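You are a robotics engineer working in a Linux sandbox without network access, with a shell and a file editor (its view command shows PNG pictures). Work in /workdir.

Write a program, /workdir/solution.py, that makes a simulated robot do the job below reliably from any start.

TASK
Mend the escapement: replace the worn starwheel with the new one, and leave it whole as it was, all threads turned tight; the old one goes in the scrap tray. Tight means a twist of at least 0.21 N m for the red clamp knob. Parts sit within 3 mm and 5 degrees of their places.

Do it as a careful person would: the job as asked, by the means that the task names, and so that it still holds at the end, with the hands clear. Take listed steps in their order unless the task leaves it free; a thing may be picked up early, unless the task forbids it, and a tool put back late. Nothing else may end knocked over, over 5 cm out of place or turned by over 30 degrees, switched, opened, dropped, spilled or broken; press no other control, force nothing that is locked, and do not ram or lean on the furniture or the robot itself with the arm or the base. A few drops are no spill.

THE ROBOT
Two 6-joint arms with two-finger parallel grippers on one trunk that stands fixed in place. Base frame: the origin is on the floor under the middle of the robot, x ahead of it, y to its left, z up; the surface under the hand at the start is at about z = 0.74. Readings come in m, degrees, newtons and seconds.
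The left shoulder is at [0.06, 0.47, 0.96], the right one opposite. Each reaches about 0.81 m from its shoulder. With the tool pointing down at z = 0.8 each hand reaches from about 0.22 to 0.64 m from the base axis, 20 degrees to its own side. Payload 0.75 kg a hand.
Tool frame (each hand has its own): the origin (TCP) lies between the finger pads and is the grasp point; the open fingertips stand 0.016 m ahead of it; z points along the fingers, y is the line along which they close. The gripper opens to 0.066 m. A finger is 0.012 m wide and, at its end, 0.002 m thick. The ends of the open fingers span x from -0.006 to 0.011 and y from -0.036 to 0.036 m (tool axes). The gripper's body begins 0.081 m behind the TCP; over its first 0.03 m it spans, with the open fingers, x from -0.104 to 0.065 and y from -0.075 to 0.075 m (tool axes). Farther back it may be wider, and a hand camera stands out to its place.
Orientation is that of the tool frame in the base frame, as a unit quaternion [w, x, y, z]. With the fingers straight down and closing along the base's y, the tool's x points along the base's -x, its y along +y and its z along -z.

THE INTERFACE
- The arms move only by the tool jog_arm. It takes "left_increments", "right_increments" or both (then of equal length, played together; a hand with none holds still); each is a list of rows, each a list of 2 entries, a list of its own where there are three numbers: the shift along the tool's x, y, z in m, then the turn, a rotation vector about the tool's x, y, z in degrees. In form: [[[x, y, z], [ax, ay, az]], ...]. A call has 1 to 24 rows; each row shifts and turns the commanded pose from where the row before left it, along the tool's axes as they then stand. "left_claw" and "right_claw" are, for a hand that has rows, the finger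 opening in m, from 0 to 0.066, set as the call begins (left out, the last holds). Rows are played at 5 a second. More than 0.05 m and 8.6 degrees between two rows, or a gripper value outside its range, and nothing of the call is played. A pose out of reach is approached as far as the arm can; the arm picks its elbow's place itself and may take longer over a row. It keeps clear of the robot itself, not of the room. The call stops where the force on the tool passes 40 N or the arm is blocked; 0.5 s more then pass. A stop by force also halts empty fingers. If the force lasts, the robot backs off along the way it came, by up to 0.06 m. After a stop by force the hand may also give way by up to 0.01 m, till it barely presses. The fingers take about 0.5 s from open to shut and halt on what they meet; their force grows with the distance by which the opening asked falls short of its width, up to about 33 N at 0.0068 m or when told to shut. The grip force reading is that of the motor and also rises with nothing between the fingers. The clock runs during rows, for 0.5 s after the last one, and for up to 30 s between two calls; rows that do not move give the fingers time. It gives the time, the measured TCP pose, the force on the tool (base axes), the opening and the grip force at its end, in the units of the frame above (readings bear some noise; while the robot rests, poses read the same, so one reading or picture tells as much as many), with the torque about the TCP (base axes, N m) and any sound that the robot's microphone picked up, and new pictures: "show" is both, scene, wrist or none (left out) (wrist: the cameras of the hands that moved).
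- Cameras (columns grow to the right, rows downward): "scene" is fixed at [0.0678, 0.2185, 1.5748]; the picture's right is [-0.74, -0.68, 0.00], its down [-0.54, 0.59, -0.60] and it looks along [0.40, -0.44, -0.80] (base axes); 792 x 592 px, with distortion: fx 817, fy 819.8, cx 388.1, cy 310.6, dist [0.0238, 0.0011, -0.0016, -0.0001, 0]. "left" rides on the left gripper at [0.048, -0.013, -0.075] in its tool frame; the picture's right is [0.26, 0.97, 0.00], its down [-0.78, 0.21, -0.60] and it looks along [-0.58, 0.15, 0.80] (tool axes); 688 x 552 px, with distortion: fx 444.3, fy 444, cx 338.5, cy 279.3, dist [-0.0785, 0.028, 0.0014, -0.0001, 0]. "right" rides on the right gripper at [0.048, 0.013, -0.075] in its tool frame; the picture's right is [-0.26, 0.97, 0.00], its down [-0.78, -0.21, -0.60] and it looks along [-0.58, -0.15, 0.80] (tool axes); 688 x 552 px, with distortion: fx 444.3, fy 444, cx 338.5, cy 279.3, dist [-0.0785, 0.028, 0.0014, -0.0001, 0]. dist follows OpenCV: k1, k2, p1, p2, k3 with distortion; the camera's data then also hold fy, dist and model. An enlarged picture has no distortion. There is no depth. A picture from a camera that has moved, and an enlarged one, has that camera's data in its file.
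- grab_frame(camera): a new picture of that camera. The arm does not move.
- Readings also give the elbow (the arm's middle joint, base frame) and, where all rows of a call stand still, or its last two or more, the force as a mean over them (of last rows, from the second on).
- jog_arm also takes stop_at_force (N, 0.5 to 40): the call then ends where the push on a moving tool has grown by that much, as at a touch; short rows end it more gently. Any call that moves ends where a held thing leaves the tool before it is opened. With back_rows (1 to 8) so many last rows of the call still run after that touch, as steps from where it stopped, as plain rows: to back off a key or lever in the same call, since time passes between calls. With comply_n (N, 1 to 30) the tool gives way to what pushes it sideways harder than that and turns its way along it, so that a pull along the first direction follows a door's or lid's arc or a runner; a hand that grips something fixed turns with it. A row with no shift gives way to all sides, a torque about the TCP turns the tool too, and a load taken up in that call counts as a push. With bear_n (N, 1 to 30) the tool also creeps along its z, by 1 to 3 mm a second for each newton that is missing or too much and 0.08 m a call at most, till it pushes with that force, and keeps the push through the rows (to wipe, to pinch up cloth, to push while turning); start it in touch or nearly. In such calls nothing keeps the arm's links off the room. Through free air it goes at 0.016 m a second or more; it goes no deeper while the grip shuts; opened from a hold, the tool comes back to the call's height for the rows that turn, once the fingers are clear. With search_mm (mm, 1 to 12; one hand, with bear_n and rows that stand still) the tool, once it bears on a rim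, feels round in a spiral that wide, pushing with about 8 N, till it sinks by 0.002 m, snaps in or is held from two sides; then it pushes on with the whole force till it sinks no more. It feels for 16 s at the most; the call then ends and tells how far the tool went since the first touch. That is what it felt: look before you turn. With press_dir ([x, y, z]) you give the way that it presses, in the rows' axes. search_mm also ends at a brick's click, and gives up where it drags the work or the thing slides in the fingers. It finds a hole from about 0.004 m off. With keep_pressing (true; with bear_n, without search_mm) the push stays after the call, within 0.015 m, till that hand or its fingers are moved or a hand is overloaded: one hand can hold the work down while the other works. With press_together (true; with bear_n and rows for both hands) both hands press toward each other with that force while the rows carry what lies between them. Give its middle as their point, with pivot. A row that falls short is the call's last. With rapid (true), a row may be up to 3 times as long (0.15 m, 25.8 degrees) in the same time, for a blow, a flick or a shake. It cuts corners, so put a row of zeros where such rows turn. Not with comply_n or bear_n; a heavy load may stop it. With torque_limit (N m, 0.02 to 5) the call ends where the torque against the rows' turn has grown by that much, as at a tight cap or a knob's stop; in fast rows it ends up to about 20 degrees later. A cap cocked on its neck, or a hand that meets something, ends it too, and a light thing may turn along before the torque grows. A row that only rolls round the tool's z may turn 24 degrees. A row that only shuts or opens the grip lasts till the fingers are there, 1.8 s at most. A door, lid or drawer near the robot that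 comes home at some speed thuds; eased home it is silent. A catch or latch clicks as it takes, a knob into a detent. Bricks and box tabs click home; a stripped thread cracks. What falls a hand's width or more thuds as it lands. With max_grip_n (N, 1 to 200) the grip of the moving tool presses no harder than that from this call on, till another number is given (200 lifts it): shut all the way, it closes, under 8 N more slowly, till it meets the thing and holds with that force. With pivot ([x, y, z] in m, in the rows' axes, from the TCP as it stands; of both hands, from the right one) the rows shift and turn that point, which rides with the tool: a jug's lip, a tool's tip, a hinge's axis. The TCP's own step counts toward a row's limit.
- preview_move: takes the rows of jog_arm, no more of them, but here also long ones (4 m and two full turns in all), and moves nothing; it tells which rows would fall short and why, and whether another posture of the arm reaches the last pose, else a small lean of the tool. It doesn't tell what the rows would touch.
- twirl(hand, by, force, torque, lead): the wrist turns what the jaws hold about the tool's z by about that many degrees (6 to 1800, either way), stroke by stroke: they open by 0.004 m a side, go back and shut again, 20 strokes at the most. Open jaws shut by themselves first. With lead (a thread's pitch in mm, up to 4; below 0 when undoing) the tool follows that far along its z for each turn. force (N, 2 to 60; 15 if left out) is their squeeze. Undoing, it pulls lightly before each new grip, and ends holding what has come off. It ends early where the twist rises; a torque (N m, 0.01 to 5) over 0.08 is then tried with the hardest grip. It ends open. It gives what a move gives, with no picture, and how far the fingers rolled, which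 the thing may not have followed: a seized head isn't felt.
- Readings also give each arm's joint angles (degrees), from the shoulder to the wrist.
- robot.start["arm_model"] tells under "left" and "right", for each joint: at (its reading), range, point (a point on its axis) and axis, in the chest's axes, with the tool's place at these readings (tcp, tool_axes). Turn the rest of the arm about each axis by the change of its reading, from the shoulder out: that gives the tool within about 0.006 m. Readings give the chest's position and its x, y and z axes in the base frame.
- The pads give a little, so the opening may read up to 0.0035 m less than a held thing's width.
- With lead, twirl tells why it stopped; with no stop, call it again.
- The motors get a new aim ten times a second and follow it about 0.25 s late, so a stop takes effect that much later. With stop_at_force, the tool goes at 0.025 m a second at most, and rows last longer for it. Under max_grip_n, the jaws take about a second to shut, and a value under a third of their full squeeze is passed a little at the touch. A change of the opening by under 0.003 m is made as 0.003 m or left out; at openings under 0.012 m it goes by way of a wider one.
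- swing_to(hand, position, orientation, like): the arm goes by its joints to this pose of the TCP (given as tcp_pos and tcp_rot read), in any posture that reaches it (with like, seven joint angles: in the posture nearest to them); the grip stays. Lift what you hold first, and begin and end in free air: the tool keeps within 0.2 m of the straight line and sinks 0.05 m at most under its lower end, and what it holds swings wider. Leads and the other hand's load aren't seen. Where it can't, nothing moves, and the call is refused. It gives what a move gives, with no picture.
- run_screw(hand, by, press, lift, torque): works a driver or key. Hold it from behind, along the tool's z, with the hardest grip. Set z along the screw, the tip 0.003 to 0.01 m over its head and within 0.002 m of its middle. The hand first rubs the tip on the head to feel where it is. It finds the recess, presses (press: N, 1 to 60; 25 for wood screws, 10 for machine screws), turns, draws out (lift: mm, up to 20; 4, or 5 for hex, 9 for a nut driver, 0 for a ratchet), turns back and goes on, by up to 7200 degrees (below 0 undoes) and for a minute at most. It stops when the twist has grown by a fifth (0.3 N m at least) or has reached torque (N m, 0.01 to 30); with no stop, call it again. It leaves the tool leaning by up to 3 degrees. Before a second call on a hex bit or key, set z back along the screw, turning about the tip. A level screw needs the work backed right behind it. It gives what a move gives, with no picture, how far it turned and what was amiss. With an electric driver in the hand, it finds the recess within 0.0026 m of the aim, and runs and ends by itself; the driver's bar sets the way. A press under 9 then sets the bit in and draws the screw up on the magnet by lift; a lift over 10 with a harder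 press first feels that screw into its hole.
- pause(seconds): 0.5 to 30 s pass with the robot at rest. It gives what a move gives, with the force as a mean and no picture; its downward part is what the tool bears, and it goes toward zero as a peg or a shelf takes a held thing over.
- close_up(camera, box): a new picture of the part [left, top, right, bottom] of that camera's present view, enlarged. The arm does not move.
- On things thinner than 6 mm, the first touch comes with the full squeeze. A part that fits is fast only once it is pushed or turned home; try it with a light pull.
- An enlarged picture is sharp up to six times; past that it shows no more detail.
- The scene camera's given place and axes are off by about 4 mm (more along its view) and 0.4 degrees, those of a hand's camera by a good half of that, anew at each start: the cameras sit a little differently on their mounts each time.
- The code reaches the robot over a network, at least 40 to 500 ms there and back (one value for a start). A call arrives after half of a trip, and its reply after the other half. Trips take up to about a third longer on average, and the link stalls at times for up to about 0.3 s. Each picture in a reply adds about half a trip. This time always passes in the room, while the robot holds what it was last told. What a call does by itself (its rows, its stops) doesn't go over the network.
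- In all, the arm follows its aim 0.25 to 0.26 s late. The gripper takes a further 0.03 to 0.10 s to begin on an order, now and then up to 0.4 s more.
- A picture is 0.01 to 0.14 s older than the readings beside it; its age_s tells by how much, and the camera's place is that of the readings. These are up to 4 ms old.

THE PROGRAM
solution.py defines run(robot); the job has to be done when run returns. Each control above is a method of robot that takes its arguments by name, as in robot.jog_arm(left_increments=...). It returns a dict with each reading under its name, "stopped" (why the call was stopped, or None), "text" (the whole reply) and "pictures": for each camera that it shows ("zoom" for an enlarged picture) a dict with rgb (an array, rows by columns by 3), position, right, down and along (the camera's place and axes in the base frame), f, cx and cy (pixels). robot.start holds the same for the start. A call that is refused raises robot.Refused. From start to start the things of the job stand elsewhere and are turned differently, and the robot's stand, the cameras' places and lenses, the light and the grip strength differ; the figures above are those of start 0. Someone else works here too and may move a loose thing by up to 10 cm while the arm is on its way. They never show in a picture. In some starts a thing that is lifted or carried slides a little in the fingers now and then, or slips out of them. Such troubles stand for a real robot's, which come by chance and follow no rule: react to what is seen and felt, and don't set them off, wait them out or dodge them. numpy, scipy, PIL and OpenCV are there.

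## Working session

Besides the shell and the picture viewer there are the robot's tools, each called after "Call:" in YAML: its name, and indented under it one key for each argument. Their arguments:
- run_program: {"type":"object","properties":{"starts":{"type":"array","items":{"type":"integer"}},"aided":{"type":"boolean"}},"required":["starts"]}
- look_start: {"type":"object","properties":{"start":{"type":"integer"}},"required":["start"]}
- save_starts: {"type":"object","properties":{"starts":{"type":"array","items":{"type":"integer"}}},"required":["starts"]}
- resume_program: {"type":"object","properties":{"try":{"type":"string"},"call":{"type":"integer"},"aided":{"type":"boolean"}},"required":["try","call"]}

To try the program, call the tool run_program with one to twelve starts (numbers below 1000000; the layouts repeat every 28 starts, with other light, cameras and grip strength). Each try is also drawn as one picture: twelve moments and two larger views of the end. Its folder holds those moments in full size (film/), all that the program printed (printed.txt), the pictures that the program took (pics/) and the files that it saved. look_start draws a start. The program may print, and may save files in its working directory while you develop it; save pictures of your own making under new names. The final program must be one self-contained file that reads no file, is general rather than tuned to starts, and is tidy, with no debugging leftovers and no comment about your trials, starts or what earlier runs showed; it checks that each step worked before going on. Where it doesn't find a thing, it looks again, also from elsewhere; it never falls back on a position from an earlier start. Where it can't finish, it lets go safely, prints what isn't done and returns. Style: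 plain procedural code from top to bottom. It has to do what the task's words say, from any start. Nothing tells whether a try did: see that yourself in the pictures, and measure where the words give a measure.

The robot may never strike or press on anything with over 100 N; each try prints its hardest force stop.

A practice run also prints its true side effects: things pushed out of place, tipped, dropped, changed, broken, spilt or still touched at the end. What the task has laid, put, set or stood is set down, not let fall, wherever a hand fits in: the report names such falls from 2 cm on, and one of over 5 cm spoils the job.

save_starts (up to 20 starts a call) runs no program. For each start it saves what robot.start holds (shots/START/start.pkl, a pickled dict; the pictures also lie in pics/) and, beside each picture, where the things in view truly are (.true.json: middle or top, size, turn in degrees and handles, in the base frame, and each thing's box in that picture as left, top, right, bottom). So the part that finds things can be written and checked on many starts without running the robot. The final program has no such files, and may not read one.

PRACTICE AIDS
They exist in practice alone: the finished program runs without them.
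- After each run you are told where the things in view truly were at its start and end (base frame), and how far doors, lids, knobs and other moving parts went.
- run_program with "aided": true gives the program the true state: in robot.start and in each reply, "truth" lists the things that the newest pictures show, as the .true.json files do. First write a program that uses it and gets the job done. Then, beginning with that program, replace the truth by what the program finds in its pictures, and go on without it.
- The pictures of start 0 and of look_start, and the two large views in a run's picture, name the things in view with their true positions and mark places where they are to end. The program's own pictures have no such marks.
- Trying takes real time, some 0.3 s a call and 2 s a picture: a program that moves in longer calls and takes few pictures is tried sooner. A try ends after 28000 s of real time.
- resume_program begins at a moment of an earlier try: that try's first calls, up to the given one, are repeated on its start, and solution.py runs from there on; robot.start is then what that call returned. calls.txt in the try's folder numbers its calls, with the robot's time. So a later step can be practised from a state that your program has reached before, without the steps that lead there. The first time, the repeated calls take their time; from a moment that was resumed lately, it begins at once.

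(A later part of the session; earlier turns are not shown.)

View /tmp/a.png

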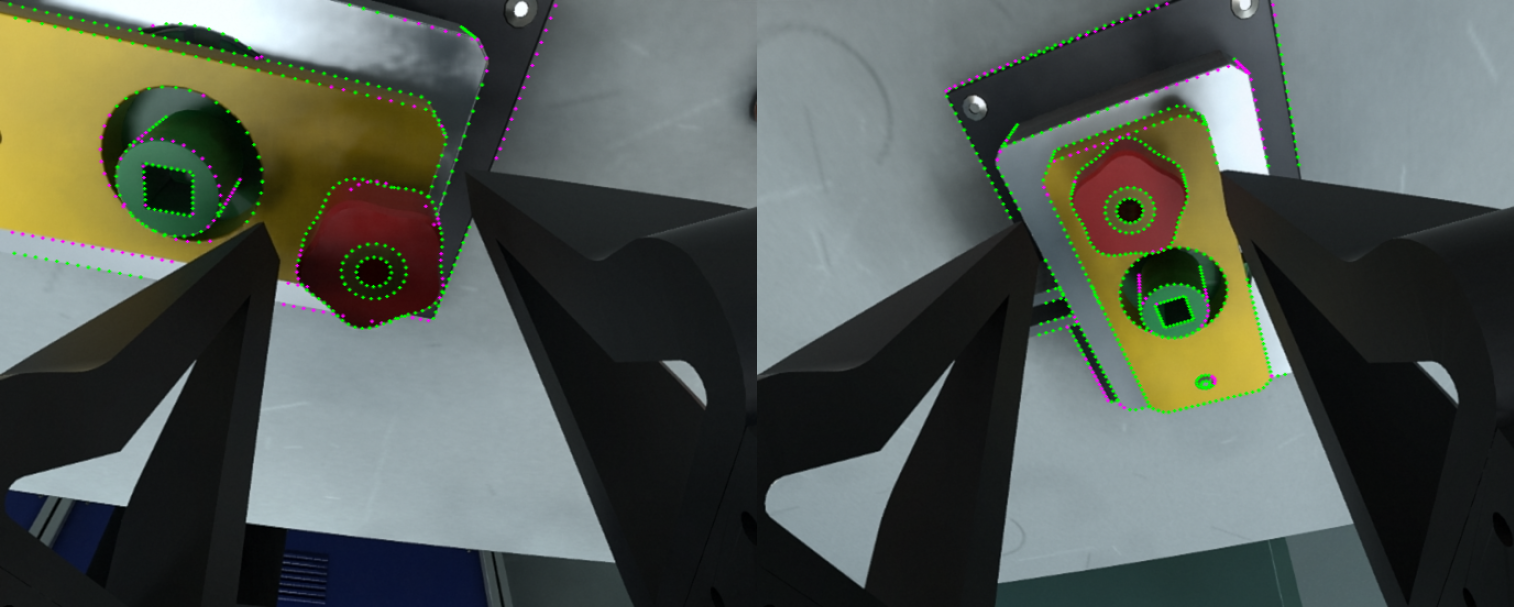

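```bash
cd /workdir; ls; wc -l src/*; cat dev/build.py; cat dev/ed.py
```

```text
dev
pics
runs
shots
solution.py
src
start0
  129 src/a_geom.py
   73 src/b_parts.py
  149 src/c_vision.py
  202 src/d_arm.py
   51 src/dev_hooks.py
  145 src/e_look.py
  217 src/f_survey.py
  208 src/g_hands.py
  255 src/h_task.py
 1429 total
import sys, glob
# build.py [final] [task file]
final = 'final' in sys.argv
task = [a for a in sys.argv[1:] if a.endswith('.py')]
files = sorted(f for f in glob.glob('/workdir/src/[a-z]_*.py'))
text = ''.join(open(f).read() for f in files)
if final:
    text = ''.join(l for l in text.splitlines(True) if not l.rstrip().endswith('# DEV'))
else:
    text += open('/workdir/src/dev_hooks.py').read() + ''.join('\n' + open(t).read() for t in task)
state = [a for a in sys.argv[1:] if a.endswith('.pkl')]
if state:
    import base64, zlib
    text += f'''
import base64, zlib
def restore(robot):
    job = pickle.loads(zlib.decompress(base64.b64decode({base64.b64encode(zlib.compress(open(state[0], "rb").read()))!r})))
    job['robot'] = robot; begin(job); COUNT[0] = {int(state[0].split('_')[-1][:-4])}
    for arm in job['arms']:
        if arm['hand'] + '_tcp_pos' in robot.start: take_reading(arm, robot.start)
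        else: take_reading(arm, job['robot'].pause(seconds=0.5))
    return job
'''
open('/workdir/solution.py', 'w').write(text)
compile(text, 'solution.py', 'exec')
print(len(text.splitlines()), 'lines')
def sub(path, old, new, count=1):
    path='/workdir/src/'+path
    s=open(path).read(); assert old in s, (path, old); open(path,'w').write(s.replace(old,new,count))
```

```bash
cd /workdir; cat src/a_geom.py src/b_parts.py src/c_vision.py
```

```text
from functools import lru_cache
from itertools import chain

import numpy as np
import cv2
from scipy.spatial.transform import Rotation

MM = 0.001
DEG = np.pi / 180

# ---------------------------------------------------------------- poses


def pose_of(pos=(0, 0, 0), rot=np.eye(3)):
    T = np.eye(4)
    T[:3, :3], T[:3, 3] = rot, pos
    return T


def turn(axis, degrees):
    return from_twist(np.eye(6)[3 + 'xyz'.index(axis)] * degrees * DEG)


def shift(x, y, z):
    return pose_of((x, y, z))


def inv(T):
    return pose_of(-T[:3, :3].T @ T[:3, 3], T[:3, :3].T)


def from_twist(v):
    return pose_of(v[:3], cv2.Rodrigues(np.array(v[3:], float))[0])


def to_twist(T):
    return np.r_[T[:3, 3], Rotation.from_matrix(T[:3, :3]).as_rotvec()]


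def carry(T, points):
    return np.asarray(points) @ T[:3, :3].T + T[:3, 3]


def spread(millimetres, degrees):
    return np.diag(np.r_[np.array(millimetres) * MM, np.array(degrees) * DEG] ** 2)


def unit(v):
    return v / (np.linalg.norm(v, axis=-1, keepdims=True) + 1e-12)


def raised(T, by):
    return shift(0, 0, by) @ T


def turned(T, yaws):
    return [T @ turn('z', yaw) for yaw in yaws]


def yaw_of(T):
    return np.arctan2(T[..., 1, 0], T[..., 0, 0]) / DEG


def tilt_of(T):
    return np.arccos(T[..., 2, 2].clip(-1, 1)) / DEG


def wrapped(angle, period=360):
    return (angle + period / 2) % period - period / 2


def level(T, z):
    return shift(T[0, 3], T[1, 3], z) @ turn('z', yaw_of(T))

# ---------------------------------------------------------------- shapes


TONES = np.array([[-1 / 3, -1 / 3, -1 / 3], [1 / 3, 1 / 3, 1 / 3], [0.5, 0.5, -1], [1, -1, 0], [-1, 1, 0], [1, 0, -1]], np.float32)
PLAIN, DARK, LIGHT, YELLOW, RED, GREEN, ORANGE = range(-1, 6)
NEVER, NEAR, ALWAYS = range(3)


def circle(r, x=0.0, y=0.0, n=40):
    a = np.arange(n) * 2 * np.pi / n
    return np.c_[x + r * np.cos(a), y + r * np.sin(a)]


def box(a, b, cut=0.0, x=0.0, y=0.0):
    half = [(a, b - cut), (a - cut, b), (cut - a, b), (-a, b - cut)] if cut else [(a, b), (-a, b)]
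    return np.vstack([half, -np.array(half)]) + (x, y)


def rim(outline, z, up, tone, pitch=2.0, crease=NEAR, flare=0.0):
    """Samples along a level outline (mm): point, tangent, the two faces' normals, tone, and whether it shows as a crease."""
    rows = []
    for a, b in zip(outline, np.roll(outline, -1, 0)):
        t = unit(b - a)
        n = max(1, int(round(np.linalg.norm(b - a) / pitch)))
        for s in (np.arange(n) + 0.5) / n:
            rows.append([*(a + s * (b - a)) * MM, z * MM, *t, 0, 0, 0, up, *unit(np.array([t[1], -t[0], flare])), tone, crease])
    return rows


def walls(low, z0, high, z1):
    """Corners of two like outlines at two heights, and the normals of the walls between them."""
    A, B = np.c_[low, np.full(len(low), z0)] * MM, np.c_[high, np.full(len(high), z1)] * MM
    return A, B, unit(np.cross(unit(np.roll(A, -1, 0) - A), unit(B - A)))


def uprights(low, z0, high, z1, tone, pitch=2.0):
    A, B, N = walls(low, z0, high, z1)
    n = max(1, int(round((z1 - z0) / pitch)))
    return [[*(a + (k + 0.5) / n * (b - a)), *unit(b - a), *n1, *n2, tone, 0]
            for a, b, n1, n2 in zip(A, B, np.roll(N, 1, 0), N) if np.cross(n1, n2)[2] > 0 for k in range(n)]


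def prism(outline, z0, z1, tone, pitch=2.0):
    return rim(outline, z1, 1, tone, pitch) + rim(outline, z0, -1, tone, pitch) + uprights(outline, z0, outline, z1, tone, pitch)


def solid(low, z0, z1, high=None):
    """The planes round a convex prism or frustum (mm), for telling what it hides."""
    A, B, N = walls(low, z0, low if high is None else high, z1)
    return np.vstack([np.c_[N, (N * A).sum(1)], [0, 0, 1, z1 * MM], [0, 0, -1, -z0 * MM]])


def shape(edges, solids):
    return {'edges': np.array(edges, float), 'solids': solids}


def placed(body, T):
    E, R = body['edges'].copy(), T[:3, :3]
    E[:, :3] = carry(T, E[:, :3])
    for k in (3, 6, 9):
        E[:, k:k + 3] = E[:, k:k + 3] @ R.T
    return shape(E, [np.c_[p[:, :3] @ R.T, p[:, 3] + p[:, :3] @ R.T @ T[:3, 3]] for p in body['solids']])


def joined(*bodies):
    return shape(np.vstack([b['edges'] for b in bodies]), [s for b in bodies for s in b['solids']])


@lru_cache
def fingers_shape(gap):
    edges, solids = [], []
    for side in (1, -1):
        def section(x0, x1, y0, y1):
            corners = np.array([(x1, y0), (x1, y1), (x0, y1), (x0, y0)]) + (0, gap / MM / 2)
            return corners if side > 0 else (corners * (1, -1))[::-1]
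        tip, root = section(-1.15, 8.9, 0.1, 1.8), section(-17.05, 18.05, 4.4, 21)
        edges += rim(tip, 15.2, 1, DARK, 0.7, NEVER, 0.1) + uprights(root, -30, tip, 15.2, DARK, 1.5)
        solids += [solid(root, -30, 15.2, tip), solid(section(-32, 27, 5, 45), -75, -30, root), solid(section(0, 30, 6, 45), -75, -42)]
    return shape(edges, solids)


def housing_shape():
    plate, block, shaft = box(55.05, 80.15), box(39.95, 62, 3.9), box(4, 4)
    edges = prism(plate, 0, 7.5, DARK, 3) + rim(block, 34, 1, PLAIN, 3) + uprights(block, 7.5, block, 34, PLAIN, 3)
    edges += rim(circle(28.95, n=60)[::-1], 34, 1, PLAIN, 3) + rim(shaft, 42, 1, PLAIN, 1.6) + uprights(shaft, 34, shaft, 42, PLAIN)
    solids = [solid(plate, 0, 7.5), solid(block, 7.5, 34), solid(shaft, 34, 42)]
    for side, top in ((1, 46.2), (-1, 54.3)):
        rail, peg = box(22.5, 2.33, 0, 62.5, 6.52 * side), circle(3, 0, 44.1 * side, 16)
        edges += rim(rail, 34.1, 1, PLAIN, 3) + uprights(peg, 34, peg, top - 1, PLAIN) + rim(circle(1.95, 0, 44.1 * side, 8), top, 1, PLAIN, flare=1)
        solids += [solid(rail, 18, 34.1), solid(peg[::2], 34, top - 1)]
    return shape(edges, solids)


def guard_shape():
    slab = box(24.95, 56, 4.95)
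    edges = prism(slab, 0, 11, YELLOW, 2.5) + rim(circle(18.25)[::-1], 11, 1, YELLOW, 3, ALWAYS)
    for y in (-44.1, 44.1):
        edges += rim(circle(3.7, 0, y, 16)[::-1], 11, 1, YELLOW, 2, ALWAYS)
    return shape(edges, [np.vstack([solid(slab, 0, 11), [*-side, 0, -17.6 * MM]]) for side in circle(1, n=10)])


def knob_shape():
    a = np.arange(60) * np.pi / 30
    head, stem = (13.85 + 1.08 * np.cos(5 * a))[:, None] * np.c_[np.cos(a), np.sin(a)], circle(8, n=24)
    edges = rim(head, 23.9, 1, RED, 2, NEVER) + rim(head, 13.9, -1, RED) + uprights(head, 13.9, head, 23.9, RED)
    edges += rim(stem, 0, -1, RED) + uprights(stem, 0, stem, 13.9, RED)
    edges += rim(circle(6.2, n=24)[::-1], 25.2, 1, RED, 2, ALWAYS, 5) + rim(circle(3.36, n=16)[::-1], 25.2, 1, LIGHT, 2, ALWAYS, 5)
    return shape(edges, [solid(circle(12.85, n=15), 13.9, 23.9), solid(circle(8, n=12), 0, 13.9)])


def wheel_shape(tone, notch, radius=27.5, pitch=26.5):
    x = (radius ** 2 - notch ** 2 + pitch ** 2) / (2 * pitch)
    a, b = np.arccos(x / radius), np.arccos((x - pitch) / notch)
    s, t = np.linspace(-b, b - 2 * np.pi, 7), np.linspace(a, np.pi / 4 - a, 6)[1:]
    tooth = np.r_[np.c_[pitch + notch * np.cos(s), notch * np.sin(s)], radius * np.c_[np.cos(t), np.sin(t)]]
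    teeth, hub = [tooth @ turn('z', 45 * k)[:2, :2].T for k in range(8)], circle(11.1, n=32)
    disc = np.vstack([tooth[:-1] for tooth in teeth])
    edges = rim(disc, 7.55, 1, tone, 5) + rim(disc, 0, -1, tone, 5) + rim(circle(10.83, n=32), 30, 1, PLAIN) + uprights(hub, 7.55, hub, 30, PLAIN)
    edges += rim(box(5, 5)[::-1], 30, 1, LIGHT, 1.25, ALWAYS, 5)
    solids = [solid(np.r_[[[0, 0]], tooth[[6, 9, 11]]], 0, 7.55) for tooth in teeth]
    return shape(edges, solids + [solid(circle(pitch - notch, n=16), 0, 7.55), solid(hub[::2], 7.55, 30)])


def tray_shape():
    low, top = box(58, 47.9, 4.8), box(59.8, 49.9, 4.8)
    edges = rim(top, 26, 1, ORANGE, 2.5, NEVER) + rim(low, 0, -1, ORANGE, 2.5, NEVER) + uprights(low, 0, top, 26, ORANGE, 2.5)
    return shape(edges, [solid(low, 0, 26, top)])

# ---------------------------------------------------------------- pictures


NARROW, WIDE = (8, 5, 3, 2, 2), (14, 10, 6, 4, 3, 2, 2)


def project(pic, X):
    x, y = (X[:, :2] / np.maximum(X[:, 2:], 1e-3)).T
    k1, k2, p1, p2, k3 = pic.get('dist', np.zeros(5))
    r2 = np.minimum(x * x + y * y, 2.0)
    g = 1 + r2 * (k1 + r2 * (k2 + r2 * k3))
    u = x * g + 2 * p1 * x * y + p2 * (r2 + 2 * x * x)
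    v = y * g + 2 * p2 * x * y + p1 * (r2 + 2 * y * y)
    return np.c_[pic['f'] * u + pic['cx'], pic.get('fy', pic['f']) * v + pic['cy']]


def rays(pic, uv):
    K = np.array([[pic['f'], 0, pic['cx']], [0, pic.get('fy', pic['f']), pic['cy']], [0, 0, 1.0]])
    xy = cv2.undistortPoints(np.asarray(uv, float).reshape(-1, 1, 2), K, np.asarray(pic.get('dist', np.zeros(5)), float))[:, 0]
    return np.c_[xy, np.ones(len(xy))]


def stated_pose(pic):
    return pose_of(pic['position'], Rotation.from_matrix(np.array([pic['right'], pic['down'], pic['along']]).T).as_matrix())


def hidden(X, body, T, grow):
    """Which points (camera frame) lie behind a body that stands at T, grown by a margin."""
    eye, P = inv(T)[:3, 3], carry(inv(T), X)
    out = np.zeros(len(X), bool)
    for planes in body['solids']:
        room = planes[:, 3] + grow - planes[:, :3] @ eye
        rate = (P - eye) @ planes[:, :3].T
        s = room / np.where(np.abs(rate) < 1e-12, 1e-12, rate)
        out |= np.where(rate < 0, s, 0).max(1).clip(0) < np.where(rate >= 0, s, 1).min(1).clip(None, 1)
    return out


def seen_edges(pic, body, T, others, creases):
    """The body's edge samples that are in view: index, pixel, outward normal, tone, and whether the edge is sure to show."""
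    E, R = body['edges'], T[:3, :3]
    X = carry(T, E[:, :3])
    n1, n2 = E[:, 6:9] @ R.T, E[:, 9:12] @ R.T
    f1, f2 = (n1 * X).sum(1) < 0, (n2 * X).sum(1) < 0
    k = np.flatnonzero(((f1 != f2) | (f1 & f2 & (E[:, 13] > 1 - creases))) & (X[:, 2] > 0.02))
    uv = project(pic, X[k])
    h, w = pic['rgb'].shape[:2]
    k = k[(uv > 3).all(1) & (uv < (w - 4, h - 4)).all(1)]
    k = k[~hidden(X[k], body, T, -0.25 * MM)]
    for other, To, grow in others:
        k = k[~hidden(X[k], other, To, grow)]
    uv = project(pic, X[k])
    t = unit(project(pic, X[k] + 1e-4 * E[k, 3:6] @ R.T) - uv)
    n = np.c_[t[:, 1], -t[:, 0]]
    away = n2[k] + n1[k] * np.where(f1[k] != f2[k], 1, -(n1[k] * n2[k]).sum(1))[:, None]
    n *= np.where(((project(pic, X[k] + 1e-4 * away) - uv) * n).sum(1) < 0, -1, 1)[:, None]
    sure = (f1[k] != f2[k]) | (E[k, 13] == ALWAYS)
    return k, uv, n, np.where(sure, E[k, 12], PLAIN).astype(int), sure


def smooth(pic, sigma):
    if sigma not in pic:
        pic[sigma] = cv2.GaussianBlur(pic['rgb'].astype(np.float32), (0, 0), sigma)
    return pic[sigma]


def find_steps(pic, uv, n, tone, reach):
    """Along each normal, the offset (pixels) and strength of the best step in that edge's tone."""
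    s = np.arange(-reach - 1.5, reach + 1.6, 0.5)
    at = (uv[:, None] + s[None, :, None] * n[:, None]).astype(np.float32)
    side = np.c_[n[:, 1], -n[:, 0]][:, None].astype(np.float32)
    strip = sum(cv2.remap(smooth(pic, 0.7), at + d * side, None, cv2.INTER_LINEAR, borderMode=cv2.BORDER_REPLICATE) for d in (-1, 0, 1)) / 3
    step = strip[:, :-4] - strip[:, 4:]
    g = np.where(tone[:, None] < 0, np.abs(step.mean(2)), (step * TONES[tone][:, None]).sum(2))
    peak = (g[:, 1:-1] >= g[:, :-2]) & (g[:, 1:-1] > g[:, 2:]) & (g[:, 1:-1] > 3)
    s = s[3:-3]
    merit = np.where(peak, np.sqrt(g[:, 1:-1].clip(0)) * np.exp(-0.5 * (s / reach) ** 2), 0)
    j, i = merit.argmax(1), np.arange(len(uv))
    a, b, c = g[i, j], g[i, j + 1], g[i, j + 2]
    return s[j] + 0.25 * ((a - c) / np.minimum(a - 2 * b + c, -1e-6)).clip(-1, 1), np.where(merit[i, j] > 0, b, 0)


def fit(pic, body, T0, doubt, others=(), start=None, reaches=NARROW):
    """Pull a body's pose (camera frame) onto the picture's edges. doubt: the guess's covariance along and about the body's axes.
    Gives the pose, the doubt left, the share of the outline that was found and the number of samples that agree."""
    T, prior = T0 if start is None else start, np.linalg.inv(doubt)
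    for reach in reaches:
        k, uv, n, tone, sure = seen_edges(pic, body, T, others, reach <= 3)
        if len(k) < 12:
            return {'pose': T0, 'doubt': doubt, 'share': 0.0, 'count': 0}
        offset, strength = find_steps(pic, uv, n, tone, reach)
        goal, P = uv + offset[:, None] * n, body['edges'][k, :3]
        for cut in (1.5, 1.0, 0.7, 0.5):
            X = carry(T, P)
            miss = ((goal - project(pic, X)) * n).sum(1)
            g = (np.c_[n, -(n * X[:, :2]).sum(1) / X[:, 2]] * pic['f'] / X[:, 2:]) @ T[:3, :3]
            A = np.c_[g, np.cross(P, g)]
            w = np.minimum(strength / 15, 1) * (1 - np.minimum(np.abs(miss) / (cut * reach + 0.5), 1) ** 2) ** 2 / max(2, reach / 2) ** 2
            known = A.T @ (A * w[:, None]) + prior
            T = T @ from_twist(np.linalg.solve(known, A.T @ (w * miss) - prior @ to_twist(inv(T0) @ T)))
    good = (np.abs(miss) < 1.0) & (strength > 5)
    return {'pose': T, 'doubt': np.linalg.inv(known), 'share': good[sure].sum() / max(1, sure.sum()), 'count': int(good.sum())}


def sweep(pic, body, poses, others, span):
    """Try the body's outline in each pose at all shifts within span pixels; gives the shifted poses, the best first."""
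    cell = int(np.clip(span / 12, 1, 3))
    m = int(span / cell) + 1
    img = cv2.resize(smooth(pic, 0.7 * cell), None, fx=1 / cell, fy=1 / cell, interpolation=cv2.INTER_AREA)
    grads = np.stack([cv2.Sobel(img, -1, 1, 0) @ TONES.T, cv2.Sobel(img, -1, 0, 1) @ TONES.T], -1) / 8
    grads = np.pad(grads.transpose(2, 0, 1, 3), ((0, 0), (m, m + 1), (m, m + 1), (0, 0)))
    found = []
    for T in poses:
        k, uv, n, tone, _ = seen_edges(pic, body, T, others, False)
        score = np.zeros((2 * m + 1, 2 * m + 1))
        for (u, v), normal, t in zip((uv / cell).astype(int), n, tone):
            step = np.tanh(-(grads[max(t, 0), v:v + 2 * m + 1, u:u + 2 * m + 1] @ normal) / 8)
            score += step if t != PLAIN else 0.5 * np.abs(step)
        if len(k):
            move = (np.array(np.unravel_index(score.argmax(), score.shape))[::-1] - m) * cell
            a, b = unit(rays(pic, [uv.mean(0), uv.mean(0) + move]))
            T = from_twist(np.r_[0, 0, 0, np.cross(a, b)]) @ T
        found.append((-score.max() / np.sqrt(len(k) + 1), T))
    return [T for _, T in sorted(found, key=lambda item: item[0])]


def colours(pic):
    """Hue, saturation and brightness, with the picture's greys made neutral and 1 bright."""
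    if 'hsv' not in pic:
        greys = smooth(pic, 0.7)[::6, ::6].reshape(-1, 3)
        greys = greys[(greys.min(1) > 0.7 * greys.max(1)) & (greys.max(1) > 70) & (greys.max(1) < 245)]
        white = np.median(greys, 0) if len(greys) > 200 else np.full(3, 130)
        pic['hsv'] = cv2.cvtColor((smooth(pic, 0.7) / white).astype(np.float32), cv2.COLOR_RGB2HSV)
    return pic['hsv']


def patches(pic, C, hue, z):
    """Where patches of a hue lie if they are at the height z, and their areas (square metres)."""
    h, s, v = cv2.split(colours(pic))
    mask = (((h - hue[0]) % 360 < hue[1] - hue[0]) & (s > hue[2]) & (v > 0.15)).astype(np.uint8)
    mask = cv2.morphologyEx(cv2.morphologyEx(mask, cv2.MORPH_OPEN, np.ones((3, 3))), cv2.MORPH_CLOSE, np.ones((7, 7)))
    _, _, stats, middles = cv2.connectedComponentsWithStats(mask)
    found = []
    for pixels, middle in zip(stats[1:, 4], middles[1:]):
        ray = C[:3, :3] @ rays(pic, middle)[0]
        depth = (z - C[2, 3]) / min(ray[2], -1e-6)
        if pixels > 25 and 0 < depth < 2:
            found.append((C[:3, 3] + depth * ray, pixels * (depth / pic['f']) ** 2))
    return found
```

```bash
cd /workdir; cat src/d_arm.py src/e_look.py
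```

```text
# ---------------------------------------------------------------- arms


JOINTS = [0, 1, 3, 4, 5, 6]
DOWN = pose_of(rot=np.diag([-1.0, 1.0, -1.0]))
STILL = [[0, 0, 0], [0, 0, 0]]
OPEN = 0.066
REACH, STAND = 0.61, 0.164


class Setback(Exception):
    """A step went wrong in a way that a fresh look and another try may mend."""


def make_arm(robot, hand):
    start, model = robot.start, robot.start['arm_model'][hand]
    chest = pose_of(start['chest position'], np.array(start['chest axes']).T)
    arm = {'robot': robot, 'hand': hand, 'side': 1 if hand == 'left' else -1, 'load': None, 'slipped': False, 'parked': False, 'placed': False,
           'at': np.array(model['at'])[JOINTS] * DEG,
           'point': carry(chest, np.array(model['point'])[JOINTS]), 'axis': unit(np.array(model['axis'])[JOINTS] @ chest[:3, :3].T),
           'home': chest @ pose_of(model['tcp'], Rotation.from_matrix(np.array(model['tool_axes']).T).as_matrix()),
           'error': np.zeros(9), 'error_doubt': np.diag(np.r_[np.array([0.8, 1, 1.5, 2.5, 2.5, 2.5]) * DEG, [7 * MM] * 2, 4 * MM] ** 2),
           'band': np.c_[[0, -0.8, 0.4, 0, -0.2, 0], [0.16, 0.85, 0.15, 0.12, 0.08, 0.05]] * DEG,
           'band_doubt': np.array([np.diag([0.5, h]) * DEG ** 2 for h in (0.005, 0.1, 0.01, 0.003, 0.003, 0.001)]),
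           'mount_doubt': spread([2.3] * 3, [0.23] * 3)}
    take_reading(arm, start)
    arm['aim'] = forward(arm, arm['q'])[0]
    arm['mount'] = inv(arm['aim']) @ stated_pose(arm['pic'])
    arm['stated_mount'] = arm['mount']  # DEV
    return arm


def forward(arm, q):
    T, axes, points = np.eye(4), [], []
    for axis, point, angle in zip(arm['axis'], arm['point'], q - arm['at']):
        axes.append(T[:3, :3] @ axis)
        points.append(carry(T, point))
        R = cv2.Rodrigues(axis * angle)[0]
        T = T @ pose_of(point - R @ point, R)
    T = T @ arm['home']
    return T, np.vstack([np.cross(axes, T[:3, 3] - np.array(points)).T, np.transpose(axes)])


def way_to(T, goal):
    return np.r_[goal[:3, 3] - T[:3, 3], cv2.Rodrigues(goal[:3, :3] @ T[:3, :3].T)[0][:, 0]]


def tool(arm, q=None):
    """Where the tool truly is: the readings with the errors that the camera has shown."""
    return shift(*arm['error'][6:]) @ forward(arm, (arm['q'] if q is None else q) + arm['error'][:6])[0]


def camera(arm):
    return tool(arm) @ arm['mount']


def joints_for(arm, goal, q):
    """The readings at which the tool truly has a pose. The arm is never quite stretched: the tool leans instead."""
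    goal, weight = shift(*-arm['error'][6:]) @ goal, np.array([1, 1, 1, 0.1, 0.1, 0.1])
    low, high = np.array([-999, -999, 19, -999, -999, -999]) * DEG, np.array([999, 68.5, 999, 999, 999, 999]) * DEG
    for _ in range(60):
        T, J = forward(arm, q + arm['error'][:6])
        J, miss = J * weight[:, None], way_to(T, goal) * weight
        for _ in range(2):
            step = np.linalg.solve(J.T @ J + 2e-6 * np.eye(6), J.T @ miss)
            J = J * ~((q <= low) & (step < 0) | (q >= high) & (step > 0))
        q = (q + step * min(1, 0.3 / (np.abs(step).max() + 1e-12))).clip(low, high)
        if np.abs(step).max() < 2e-5:
            break
    return q


def posture_for(arm, goal):
    q = joints_for(arm, goal, np.r_[arm['q'][:5], 0])
    q[5] = (q[5] + np.pi) % (2 * np.pi) - np.pi
    return q


def take_reading(arm, reply):
    hand = arm['hand']
    q = np.array(reply[hand + '_joint angles'])[JOINTS] * DEG
    T, J = forward(arm, q)
    arm['q'] = q + np.linalg.pinv(J[:3]) @ (reply[hand + '_tcp_pos'] - T[:3, 3])
    arm['gap'], arm['reply'] = reply[hand + '_finger_gap'], reply
    arm['pic'] = dict(reply['pictures'][hand]) if hand in reply.get('pictures', {}) else None


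def picture(arm):
    if arm['pic'] is None:
        play(arm, [], still=1, show='wrist')
    return arm['pic']


def play(arm, aims, claw=None, still=0, show='none', **options):
    """Send commanded poses as rows. False if the robot stopped the call."""
    rows, T = [], arm['aim']
    for aim in aims:
        v = to_twist(inv(T) @ aim)
        roll_only = np.abs(v[:5]).max() < 1e-6
        n = int(max(np.linalg.norm(v[:3]) / 0.048, np.linalg.norm(v[3:]) / ((23.9 if roll_only else 8.4) * DEG))) + 1
        for k in range(n):
            step = to_twist(inv(from_twist(v * k / n)) @ from_twist(v * (k + 1) / n)).round(7)
            rows.append([step[:3].tolist(), (step[3:] / DEG).tolist()])
        T = aim
    rows += [STILL] * still
    if claw is not None:
        options[arm['hand'] + '_claw'] = float(claw)
    for k in range(0, len(rows), 24):
        reply = arm['robot'].jog_arm(**{arm['hand'] + '_increments': rows[k:k + 24]}, show=show if k + 24 >= len(rows) else 'none', **options)
        take_reading(arm, reply)
        arm['dev_aim'] = T if k + 24 >= len(rows) else None  # DEV
        remark(arm)  # DEV
        if reply['stopped'] or 'out of reach' in reply['text']:
            arm['aim'] = forward(arm, arm['q'])[0]
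            arm['band_doubt'][:, 0, 0] += DEG ** 2
            if 'left the tool' in str(reply['stopped']):
                arm['slipped'] = True
                raise Setback(f"something slipped out of the {arm['hand']} hand")
            return False
    arm['aim'] = T
    return True


def move(arm, goal, pace=0.03, free=True, wiggle=0, **options):
    """Straight to a true pose. Each joint is ordered past its goal by its friction band, which free moves keep learning.
    A wiggle (degrees of roll) at the end brings the arm to rest nearer to its order."""
    start, end = tool(arm), posture_for(arm, goal)
    if np.linalg.norm((tool(arm, end) - goal)[:3, 3]) > 0.008:
        raise Setback(f"the {arm['hand']} hand does not reach its goal")
    roll = np.clip(end[5], -172 * DEG, 172 * DEG) - arm['q'][5]
    way = way_to(start, tool(arm, np.r_[end[:5], arm['q'][5]]))
    n = int(max(np.linalg.norm(way[:3]) / pace, np.linalg.norm(way_to(start, goal)[3:]) / (7 * DEG), (abs(roll) - np.linalg.norm(way[3:])) / (7 * DEG))) + 1
    qs = [arm['q']]
    for k in range(1, n + 1):
        qs.append(joints_for(arm, pose_of(start[:3, 3] + way[:3] * k / n, cv2.Rodrigues(way[3:] * k / n)[0] @ start[:3, :3]), qs[-1]))
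    qs = np.array(qs)
    qs[:, 5] += np.linspace(0, roll, n + 1)
    sides = np.sign(np.diff(qs, axis=0)) * (np.abs(np.diff(qs, axis=0)) > 0.03 * DEG / n)
    aims = [forward(arm, q)[0] for q in qs[1:] + arm['band'][:, 0] + sides * arm['band'][:, 1]]
    done = play(arm, aims + turned(aims[-1], [wiggle, -wiggle, wiggle, 0] if wiggle else []), **options)
    far = np.linalg.norm(way[:3]) + 0.05 * abs(roll)
    arm['error_doubt'] += np.diag(np.r_[[1.5 * DEG] * 6, [8 * MM] * 3] ** 2) * far ** 2
    if done and free:
        arm['band_doubt'] += np.diag([(0.015 * DEG) ** 2 + (3 * DEG * far) ** 2, (0.003 * DEG) ** 2 + (0.3 * DEG * far) ** 2])
        for j in np.flatnonzero(sides[-1]):
            h, P = np.array([1, sides[-1, j]]), arm['band_doubt'][j]
            gain = P @ h / (h @ P @ h + ((0.06, 0.15, 0.2, 0.08, 0.12, 0.1)[j] * (1 if wiggle else 2) * DEG + 2 * DEG * far) ** 2)
            arm['band'][j] += gain * (qs[-1, j] - arm['q'][j])
            arm['band_doubt'][j] = P - np.outer(gain, h @ P)
        arm['band'][:, 1] = arm['band'][:, 1].clip(0, 1.6 * DEG)
    return done


def settle(arm, goal, within=1.2 * MM, tries=4, **options):
    for _ in range(tries):
        move(arm, goal, wiggle=1.5, **options)
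        miss = way_to(tool(arm), goal)
        note('      miss', miss[:3] / MM, miss[3:] / DEG)  # DEV
        if np.linalg.norm(miss[:3] * (1, 1, 0.4)) < within:
            return True
    return False


def grip(arm, gap, **options):
    play(arm, [], claw=gap, still=3, **options)


def hand_pose(point, yaw, lean=0.0):
    """The tool at a point, its camera looking along yaw, its fingers leaning that way."""
    return shift(*point) @ turn('z', yaw) @ turn('y', -lean) @ DOWN


def bearing(arm, point):
    d = point - arm['point'][1]
    return np.arctan2(d[..., 1], d[..., 0]) / DEG


def strain(arm, T):
    """How awkward tool poses are for an arm: stretched, twisted, leaning or close to the robot's stand. Infinite if out of reach."""
    tcp = T[..., :3, 3] - arm['error'][6:]
    wrist = tcp - 0.2 * T[..., :3, 2] - arm['point'][1]
    far = np.maximum(np.linalg.norm(wrist, axis=-1), np.linalg.norm(wrist + (0, 0, 0.035), axis=-1))
    room = tcp[..., 0] - np.abs(T[..., 0, :2]) @ (0.046, 0.081) - 0.08 * T[..., 0, 2] - STAND
    twist, tilt = np.abs(wrapped(yaw_of(T @ DOWN) - bearing(arm, tcp))), tilt_of(T @ DOWN)
    cost = twist / 30 + tilt / 8 + ((far - 0.57).clip(0) / 0.01) ** 2 + ((0.025 - room).clip(0) / 0.008) ** 2
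    return np.where((far > REACH) | (room < -0.005) | (twist > 150) | (tilt > 52), np.inf, cost)


def roll_of(arm):
    return arm['q'][5] * forward(arm, arm['q'])[1][5, 5] / DEG


def roll(arm, to, pace=23, **options):
    """Turn the last joint alone, counter-clockwise from above as the angle grows."""
    by = to - roll_of(arm)
    return play(arm, turned(arm['aim'], np.linspace(0, -by, int(abs(by) / pace) + 2)[1:]), **options)


def relax(arm):
    """Stop pushing: order each joint to where it is."""
    play(arm, [forward(arm, arm['q'] + arm['band'][:, 0])[0]])

# ---------------------------------------------------------------- sighting things


TABLE, TRAY_FLOOR = 0.74, 0.744
HOUSING, KNOB, GUARD, WORN, NEW, TRAY = 'housing', 'red clamp knob', 'yellow guard', 'worn starwheel', 'new starwheel', 'scrap tray'
SEATED, ON_TABLE, IN_TRAY, ASTRAY = 'on the housing', 'on the table', 'in the tray', 'astray'
WHEEL = {'size': (0.028, 0.028, 0.030), 'area': 2e-3, 'period': 90, 'twins': (0, 45),
         'seat': shift(0, 0, 0.026), 'entry': 0.016, 'hold': (0.003, 0.008, 0.018), 'width': 0.022}
PARTS = {
    HOUSING: {'body': housing_shape(), 'size': (0.058, 0.082, 0.055)},
    KNOB: {'body': knob_shape(), 'size': (0.015, 0.015, 0.025), 'hue': (-12, 9, 0.5), 'area': 7e-4, 'period': 72, 'twins': (0, 24, 48),
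           'seat': shift(0, -0.0441, 0.045), 'entry': 0.0093, 'hold': (0, 0.0047, 0.0188), 'width': 0.028},
    GUARD: {'body': guard_shape(), 'size': (0.025, 0.056, 0.011), 'hue': (37, 54, 0.58), 'area': 4.5e-3, 'period': 180, 'twins': (0,),
            'seat': shift(0, 0, 0.034), 'entry': 0.0203, 'hold': (0.002, 0.0112, 0.0055), 'width': 0.050},
    WORN: {**WHEEL, 'body': wheel_shape(PLAIN, 5), 'hue': (20, 38, 0.33)},
    NEW: {**WHEEL, 'body': wheel_shape(GREEN, 4.17), 'hue': (120, 152, 0.38)},
    TRAY: {'body': tray_shape(), 'size': (0.060, 0.050, 0.028), 'hue': (11, 24, 0.55), 'area': 1.2e-2, 'period': 180, 'twins': (0,)}}


def seat_of(job, name):
    return job['at'][HOUSING] @ PARTS[name]['seat']


def seated(job):
    return [name for name, place in job['place'].items() if place == SEATED]


def screens(job, C, but, arm=None):
    """What may stand between a camera and a thing: the other things, and the hand's own fingers and load."""
    others = [(PARTS[name]['body'], inv(C) @ T, 0.3 * MM) for name, T in job['at'].items() if name not in (TRAY, *but)]
    if arm:
        others.append((fingers_shape(arm['gap']), inv(arm['mount']), 1 * MM))
        if arm['load'] and arm['load'] not in but:
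            others.append((PARTS[arm['load']]['body'], inv(arm['mount']) @ arm['hold'], 1.5 * MM))
    return others


def calibrate(arm):
    """The camera's true place on the hand, from where it sees the fingers."""
    pic, body, T0 = picture(arm), fingers_shape(arm['gap']), inv(arm['mount'])
    first = arm['mount_doubt'][0, 0] > (2 * MM) ** 2
    seen = fit(pic, body, T0, arm['mount_doubt'], start=sweep(pic, body, [T0], (), 24)[0] if first else None)
    note('   mount', arm['hand'], tw(arm['stated_mount'] @ seen['pose']), seen['share'], seen['count'])  # DEV
    if seen['share'] > 0.55:
        arm['mount'], arm['mount_doubt'] = inv(seen['pose']), seen['doubt'] + spread([0.3] * 3, [0.02] * 3)


def sensitivity(arm, W):
    """How the arm's errors show in the pose at which its camera sees a thing at W."""
    J = np.c_[forward(arm, arm['q'] + arm['error'][:6])[1], np.eye(6)[:, :3]]
    return -np.vstack([W[:3, :3].T @ (J[:3] + np.cross(J[3:].T, W[:3, 3] - tool(arm)[:3, 3]).T), W[:3, :3].T @ J[3:]])


def arm_doubt(arm, W):
    H = sensitivity(arm, W)
    return H @ arm['error_doubt'] @ H.T


def learn(arm, W, doubt, seen):
    """Put the arm's errors right by a sighting of a thing that was expected at W."""
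    gain = arm['error_doubt'] @ sensitivity(arm, W).T @ np.linalg.inv(doubt)
    for _ in range(2):
        arm['error'] += gain @ to_twist(inv(W) @ camera(arm) @ seen['pose'])
    arm['error_doubt'] = arm['error_doubt'] - gain @ (doubt - seen['doubt']) @ gain.T


def pixels(pic, T, length):
    return min(110, length * pic['f'] / max(T[2, 3], 0.08))


def whole_shape(job, names):
    return joined(PARTS[HOUSING]['body'], *[placed(PARTS[name]['body'], inv(job['at'][HOUSING]) @ job['at'][name]) for name in names])


def best(fits):
    return max(fits, key=lambda seen: seen['count'])


def sight_housing(job, arm):
    """The housing is fixed to the table, so each sight of it tells where the hand truly is.
    Its many parallel edges can be mistaken for one another, so a poor fit is tried against others beside it."""
    W, pic, C = job['at'][HOUSING], picture(arm), camera(arm)
    arm['error_doubt'] += np.diag(np.r_[[0.1 * DEG] * 6, [0.3 * MM] * 3] ** 2)
    fast = [name for name in seated(job) if name != KNOB]
    body, others, T0 = whole_shape(job, fast), screens(job, C, [HOUSING, *fast], arm), inv(C) @ W
    doubt = arm_doubt(arm, W) + spread([0.02] * 3, [0.02] * 3)
    seen = fit(pic, body, T0, doubt, others)
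    if seen['share'] < 0.85 or seen['count'] < 170:
        wide = 4 * doubt + spread([3] * 3, [0] * 3)
        swept = sweep(pic, body, turned(T0, (-4, 0, 4)), others, pixels(pic, T0, 0.005 + 3 * np.sqrt(np.trace(doubt[:2, :2]))))[0]
        rival = best([fit(pic, body, T0, wide, others, swept, WIDE)] +
                     [fit(pic, body, T0, wide, others, T0 @ shift(0, y * MM, 0)) for y in (-9, -4.5, 4.5, 9)])
        if rival['count'] > max(1.25 * seen['count'] + 10, 80) and rival['share'] > 0.6:
            note('   JUMP', seen['share'], seen['count'])  # DEV
            arm['error_doubt'] = 4 * arm['error_doubt'] + np.diag([0] * 6 + [(3 * MM) ** 2] * 3)
            seen, doubt = rival, wide
    good = seen['share'] > 0.6 and seen['count'] > 35
    log(arm, HOUSING, seen, tw(inv(T0) @ seen['pose']), good)  # DEV
    if good:
        learn(arm, W, doubt, seen)
    return good


def fit_part(pic, name, T0, doubt, others, span=0):
    """The best fit of a part near a pose, in any of the turns that look nearly alike; a span (m) widens the search."""
    part, starts = PARTS[name], turned(T0, PARTS[name]['twins'])
    if span:
        starts = [sweep(pic, part['body'], turned(T, (-12, -6, 0, 6, 12)), others, pixels(pic, T0, span))[0] for T in starts]
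    return best(fit(pic, part['body'], T0 @ turn('z', twin), doubt, others, start, WIDE if span else NARROW) for twin, start in zip(part['twins'], starts))


def sight(job, arm, name):
    """Find a standing part in the hand camera's picture, near where it was. What stands level also tells how the hand leans."""
    pic, C, W, place = picture(arm), camera(arm), job['at'][name], job['place'][name]
    own = {SEATED: spread([0.7, 0.7, 2], [0.3, 0.3, 20 if name == KNOB else 2]), ASTRAY: spread([4] * 3, [5] * 3)}.get(place, spread([8, 8, 0.3], [0.3, 0.3, 10]))
    others, doubt = screens(job, C, [name], arm), arm_doubt(arm, W) + own
    seen = fit_part(pic, name, inv(C) @ W, doubt, others)
    if seen['share'] < 0.7 and (place != SEATED or name == KNOB):
        seen = best([seen, fit_part(pic, name, inv(C) @ W, doubt, others, 0.005 if place == SEATED else 0.025)])
    good = seen['share'] > 0.55 and seen['count'] > 30
    log(arm, name, seen, tw(inv(W) @ C @ seen['pose']), good)  # DEV
    if good and place in (ON_TABLE, IN_TRAY):
        learn(arm, level(C @ seen['pose'], W[2, 3]), doubt, seen)
        job['at'][name] = level(camera(arm) @ seen['pose'], W[2, 3])
    elif good and (place == ASTRAY or name == KNOB):
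        T = C @ seen['pose']
        job['at'][name] = T if place == ASTRAY else level(T, T[2, 3])
    return good


def sight_load(job, arm):
    """How the held part sits in the fingers; it may have slid toward their tips."""
    name, pic, to_camera = arm['load'], picture(arm), inv(arm['mount'])
    body, others, doubt = PARTS[name]['body'], screens(job, camera(arm), [name], arm), spread([2, 2, 2], [2, 2, 4])
    seen = fit(pic, body, to_camera @ arm['hold'], doubt, others)
    if seen['share'] < 0.7:
        seen = best([seen] + [fit(pic, body, to_camera @ shift(0, 0, z * MM) @ arm['hold'], 4 * doubt, others, reaches=WIDE) for z in range(-6, 16, 3)])
    if seen['share'] < 0.5:
        seen = best([seen, fit_part(pic, name, to_camera @ arm['hold'], 9 * doubt, others, 0.009)])
    good = seen['share'] > 0.45 and seen['count'] > 35
    log(arm, 'held ' + name, seen, tw(inv(to_camera @ arm['hold']) @ seen['pose']), good)  # DEV
    if good:
        arm['hold'] = arm['mount'] @ seen['pose']
    return good
```

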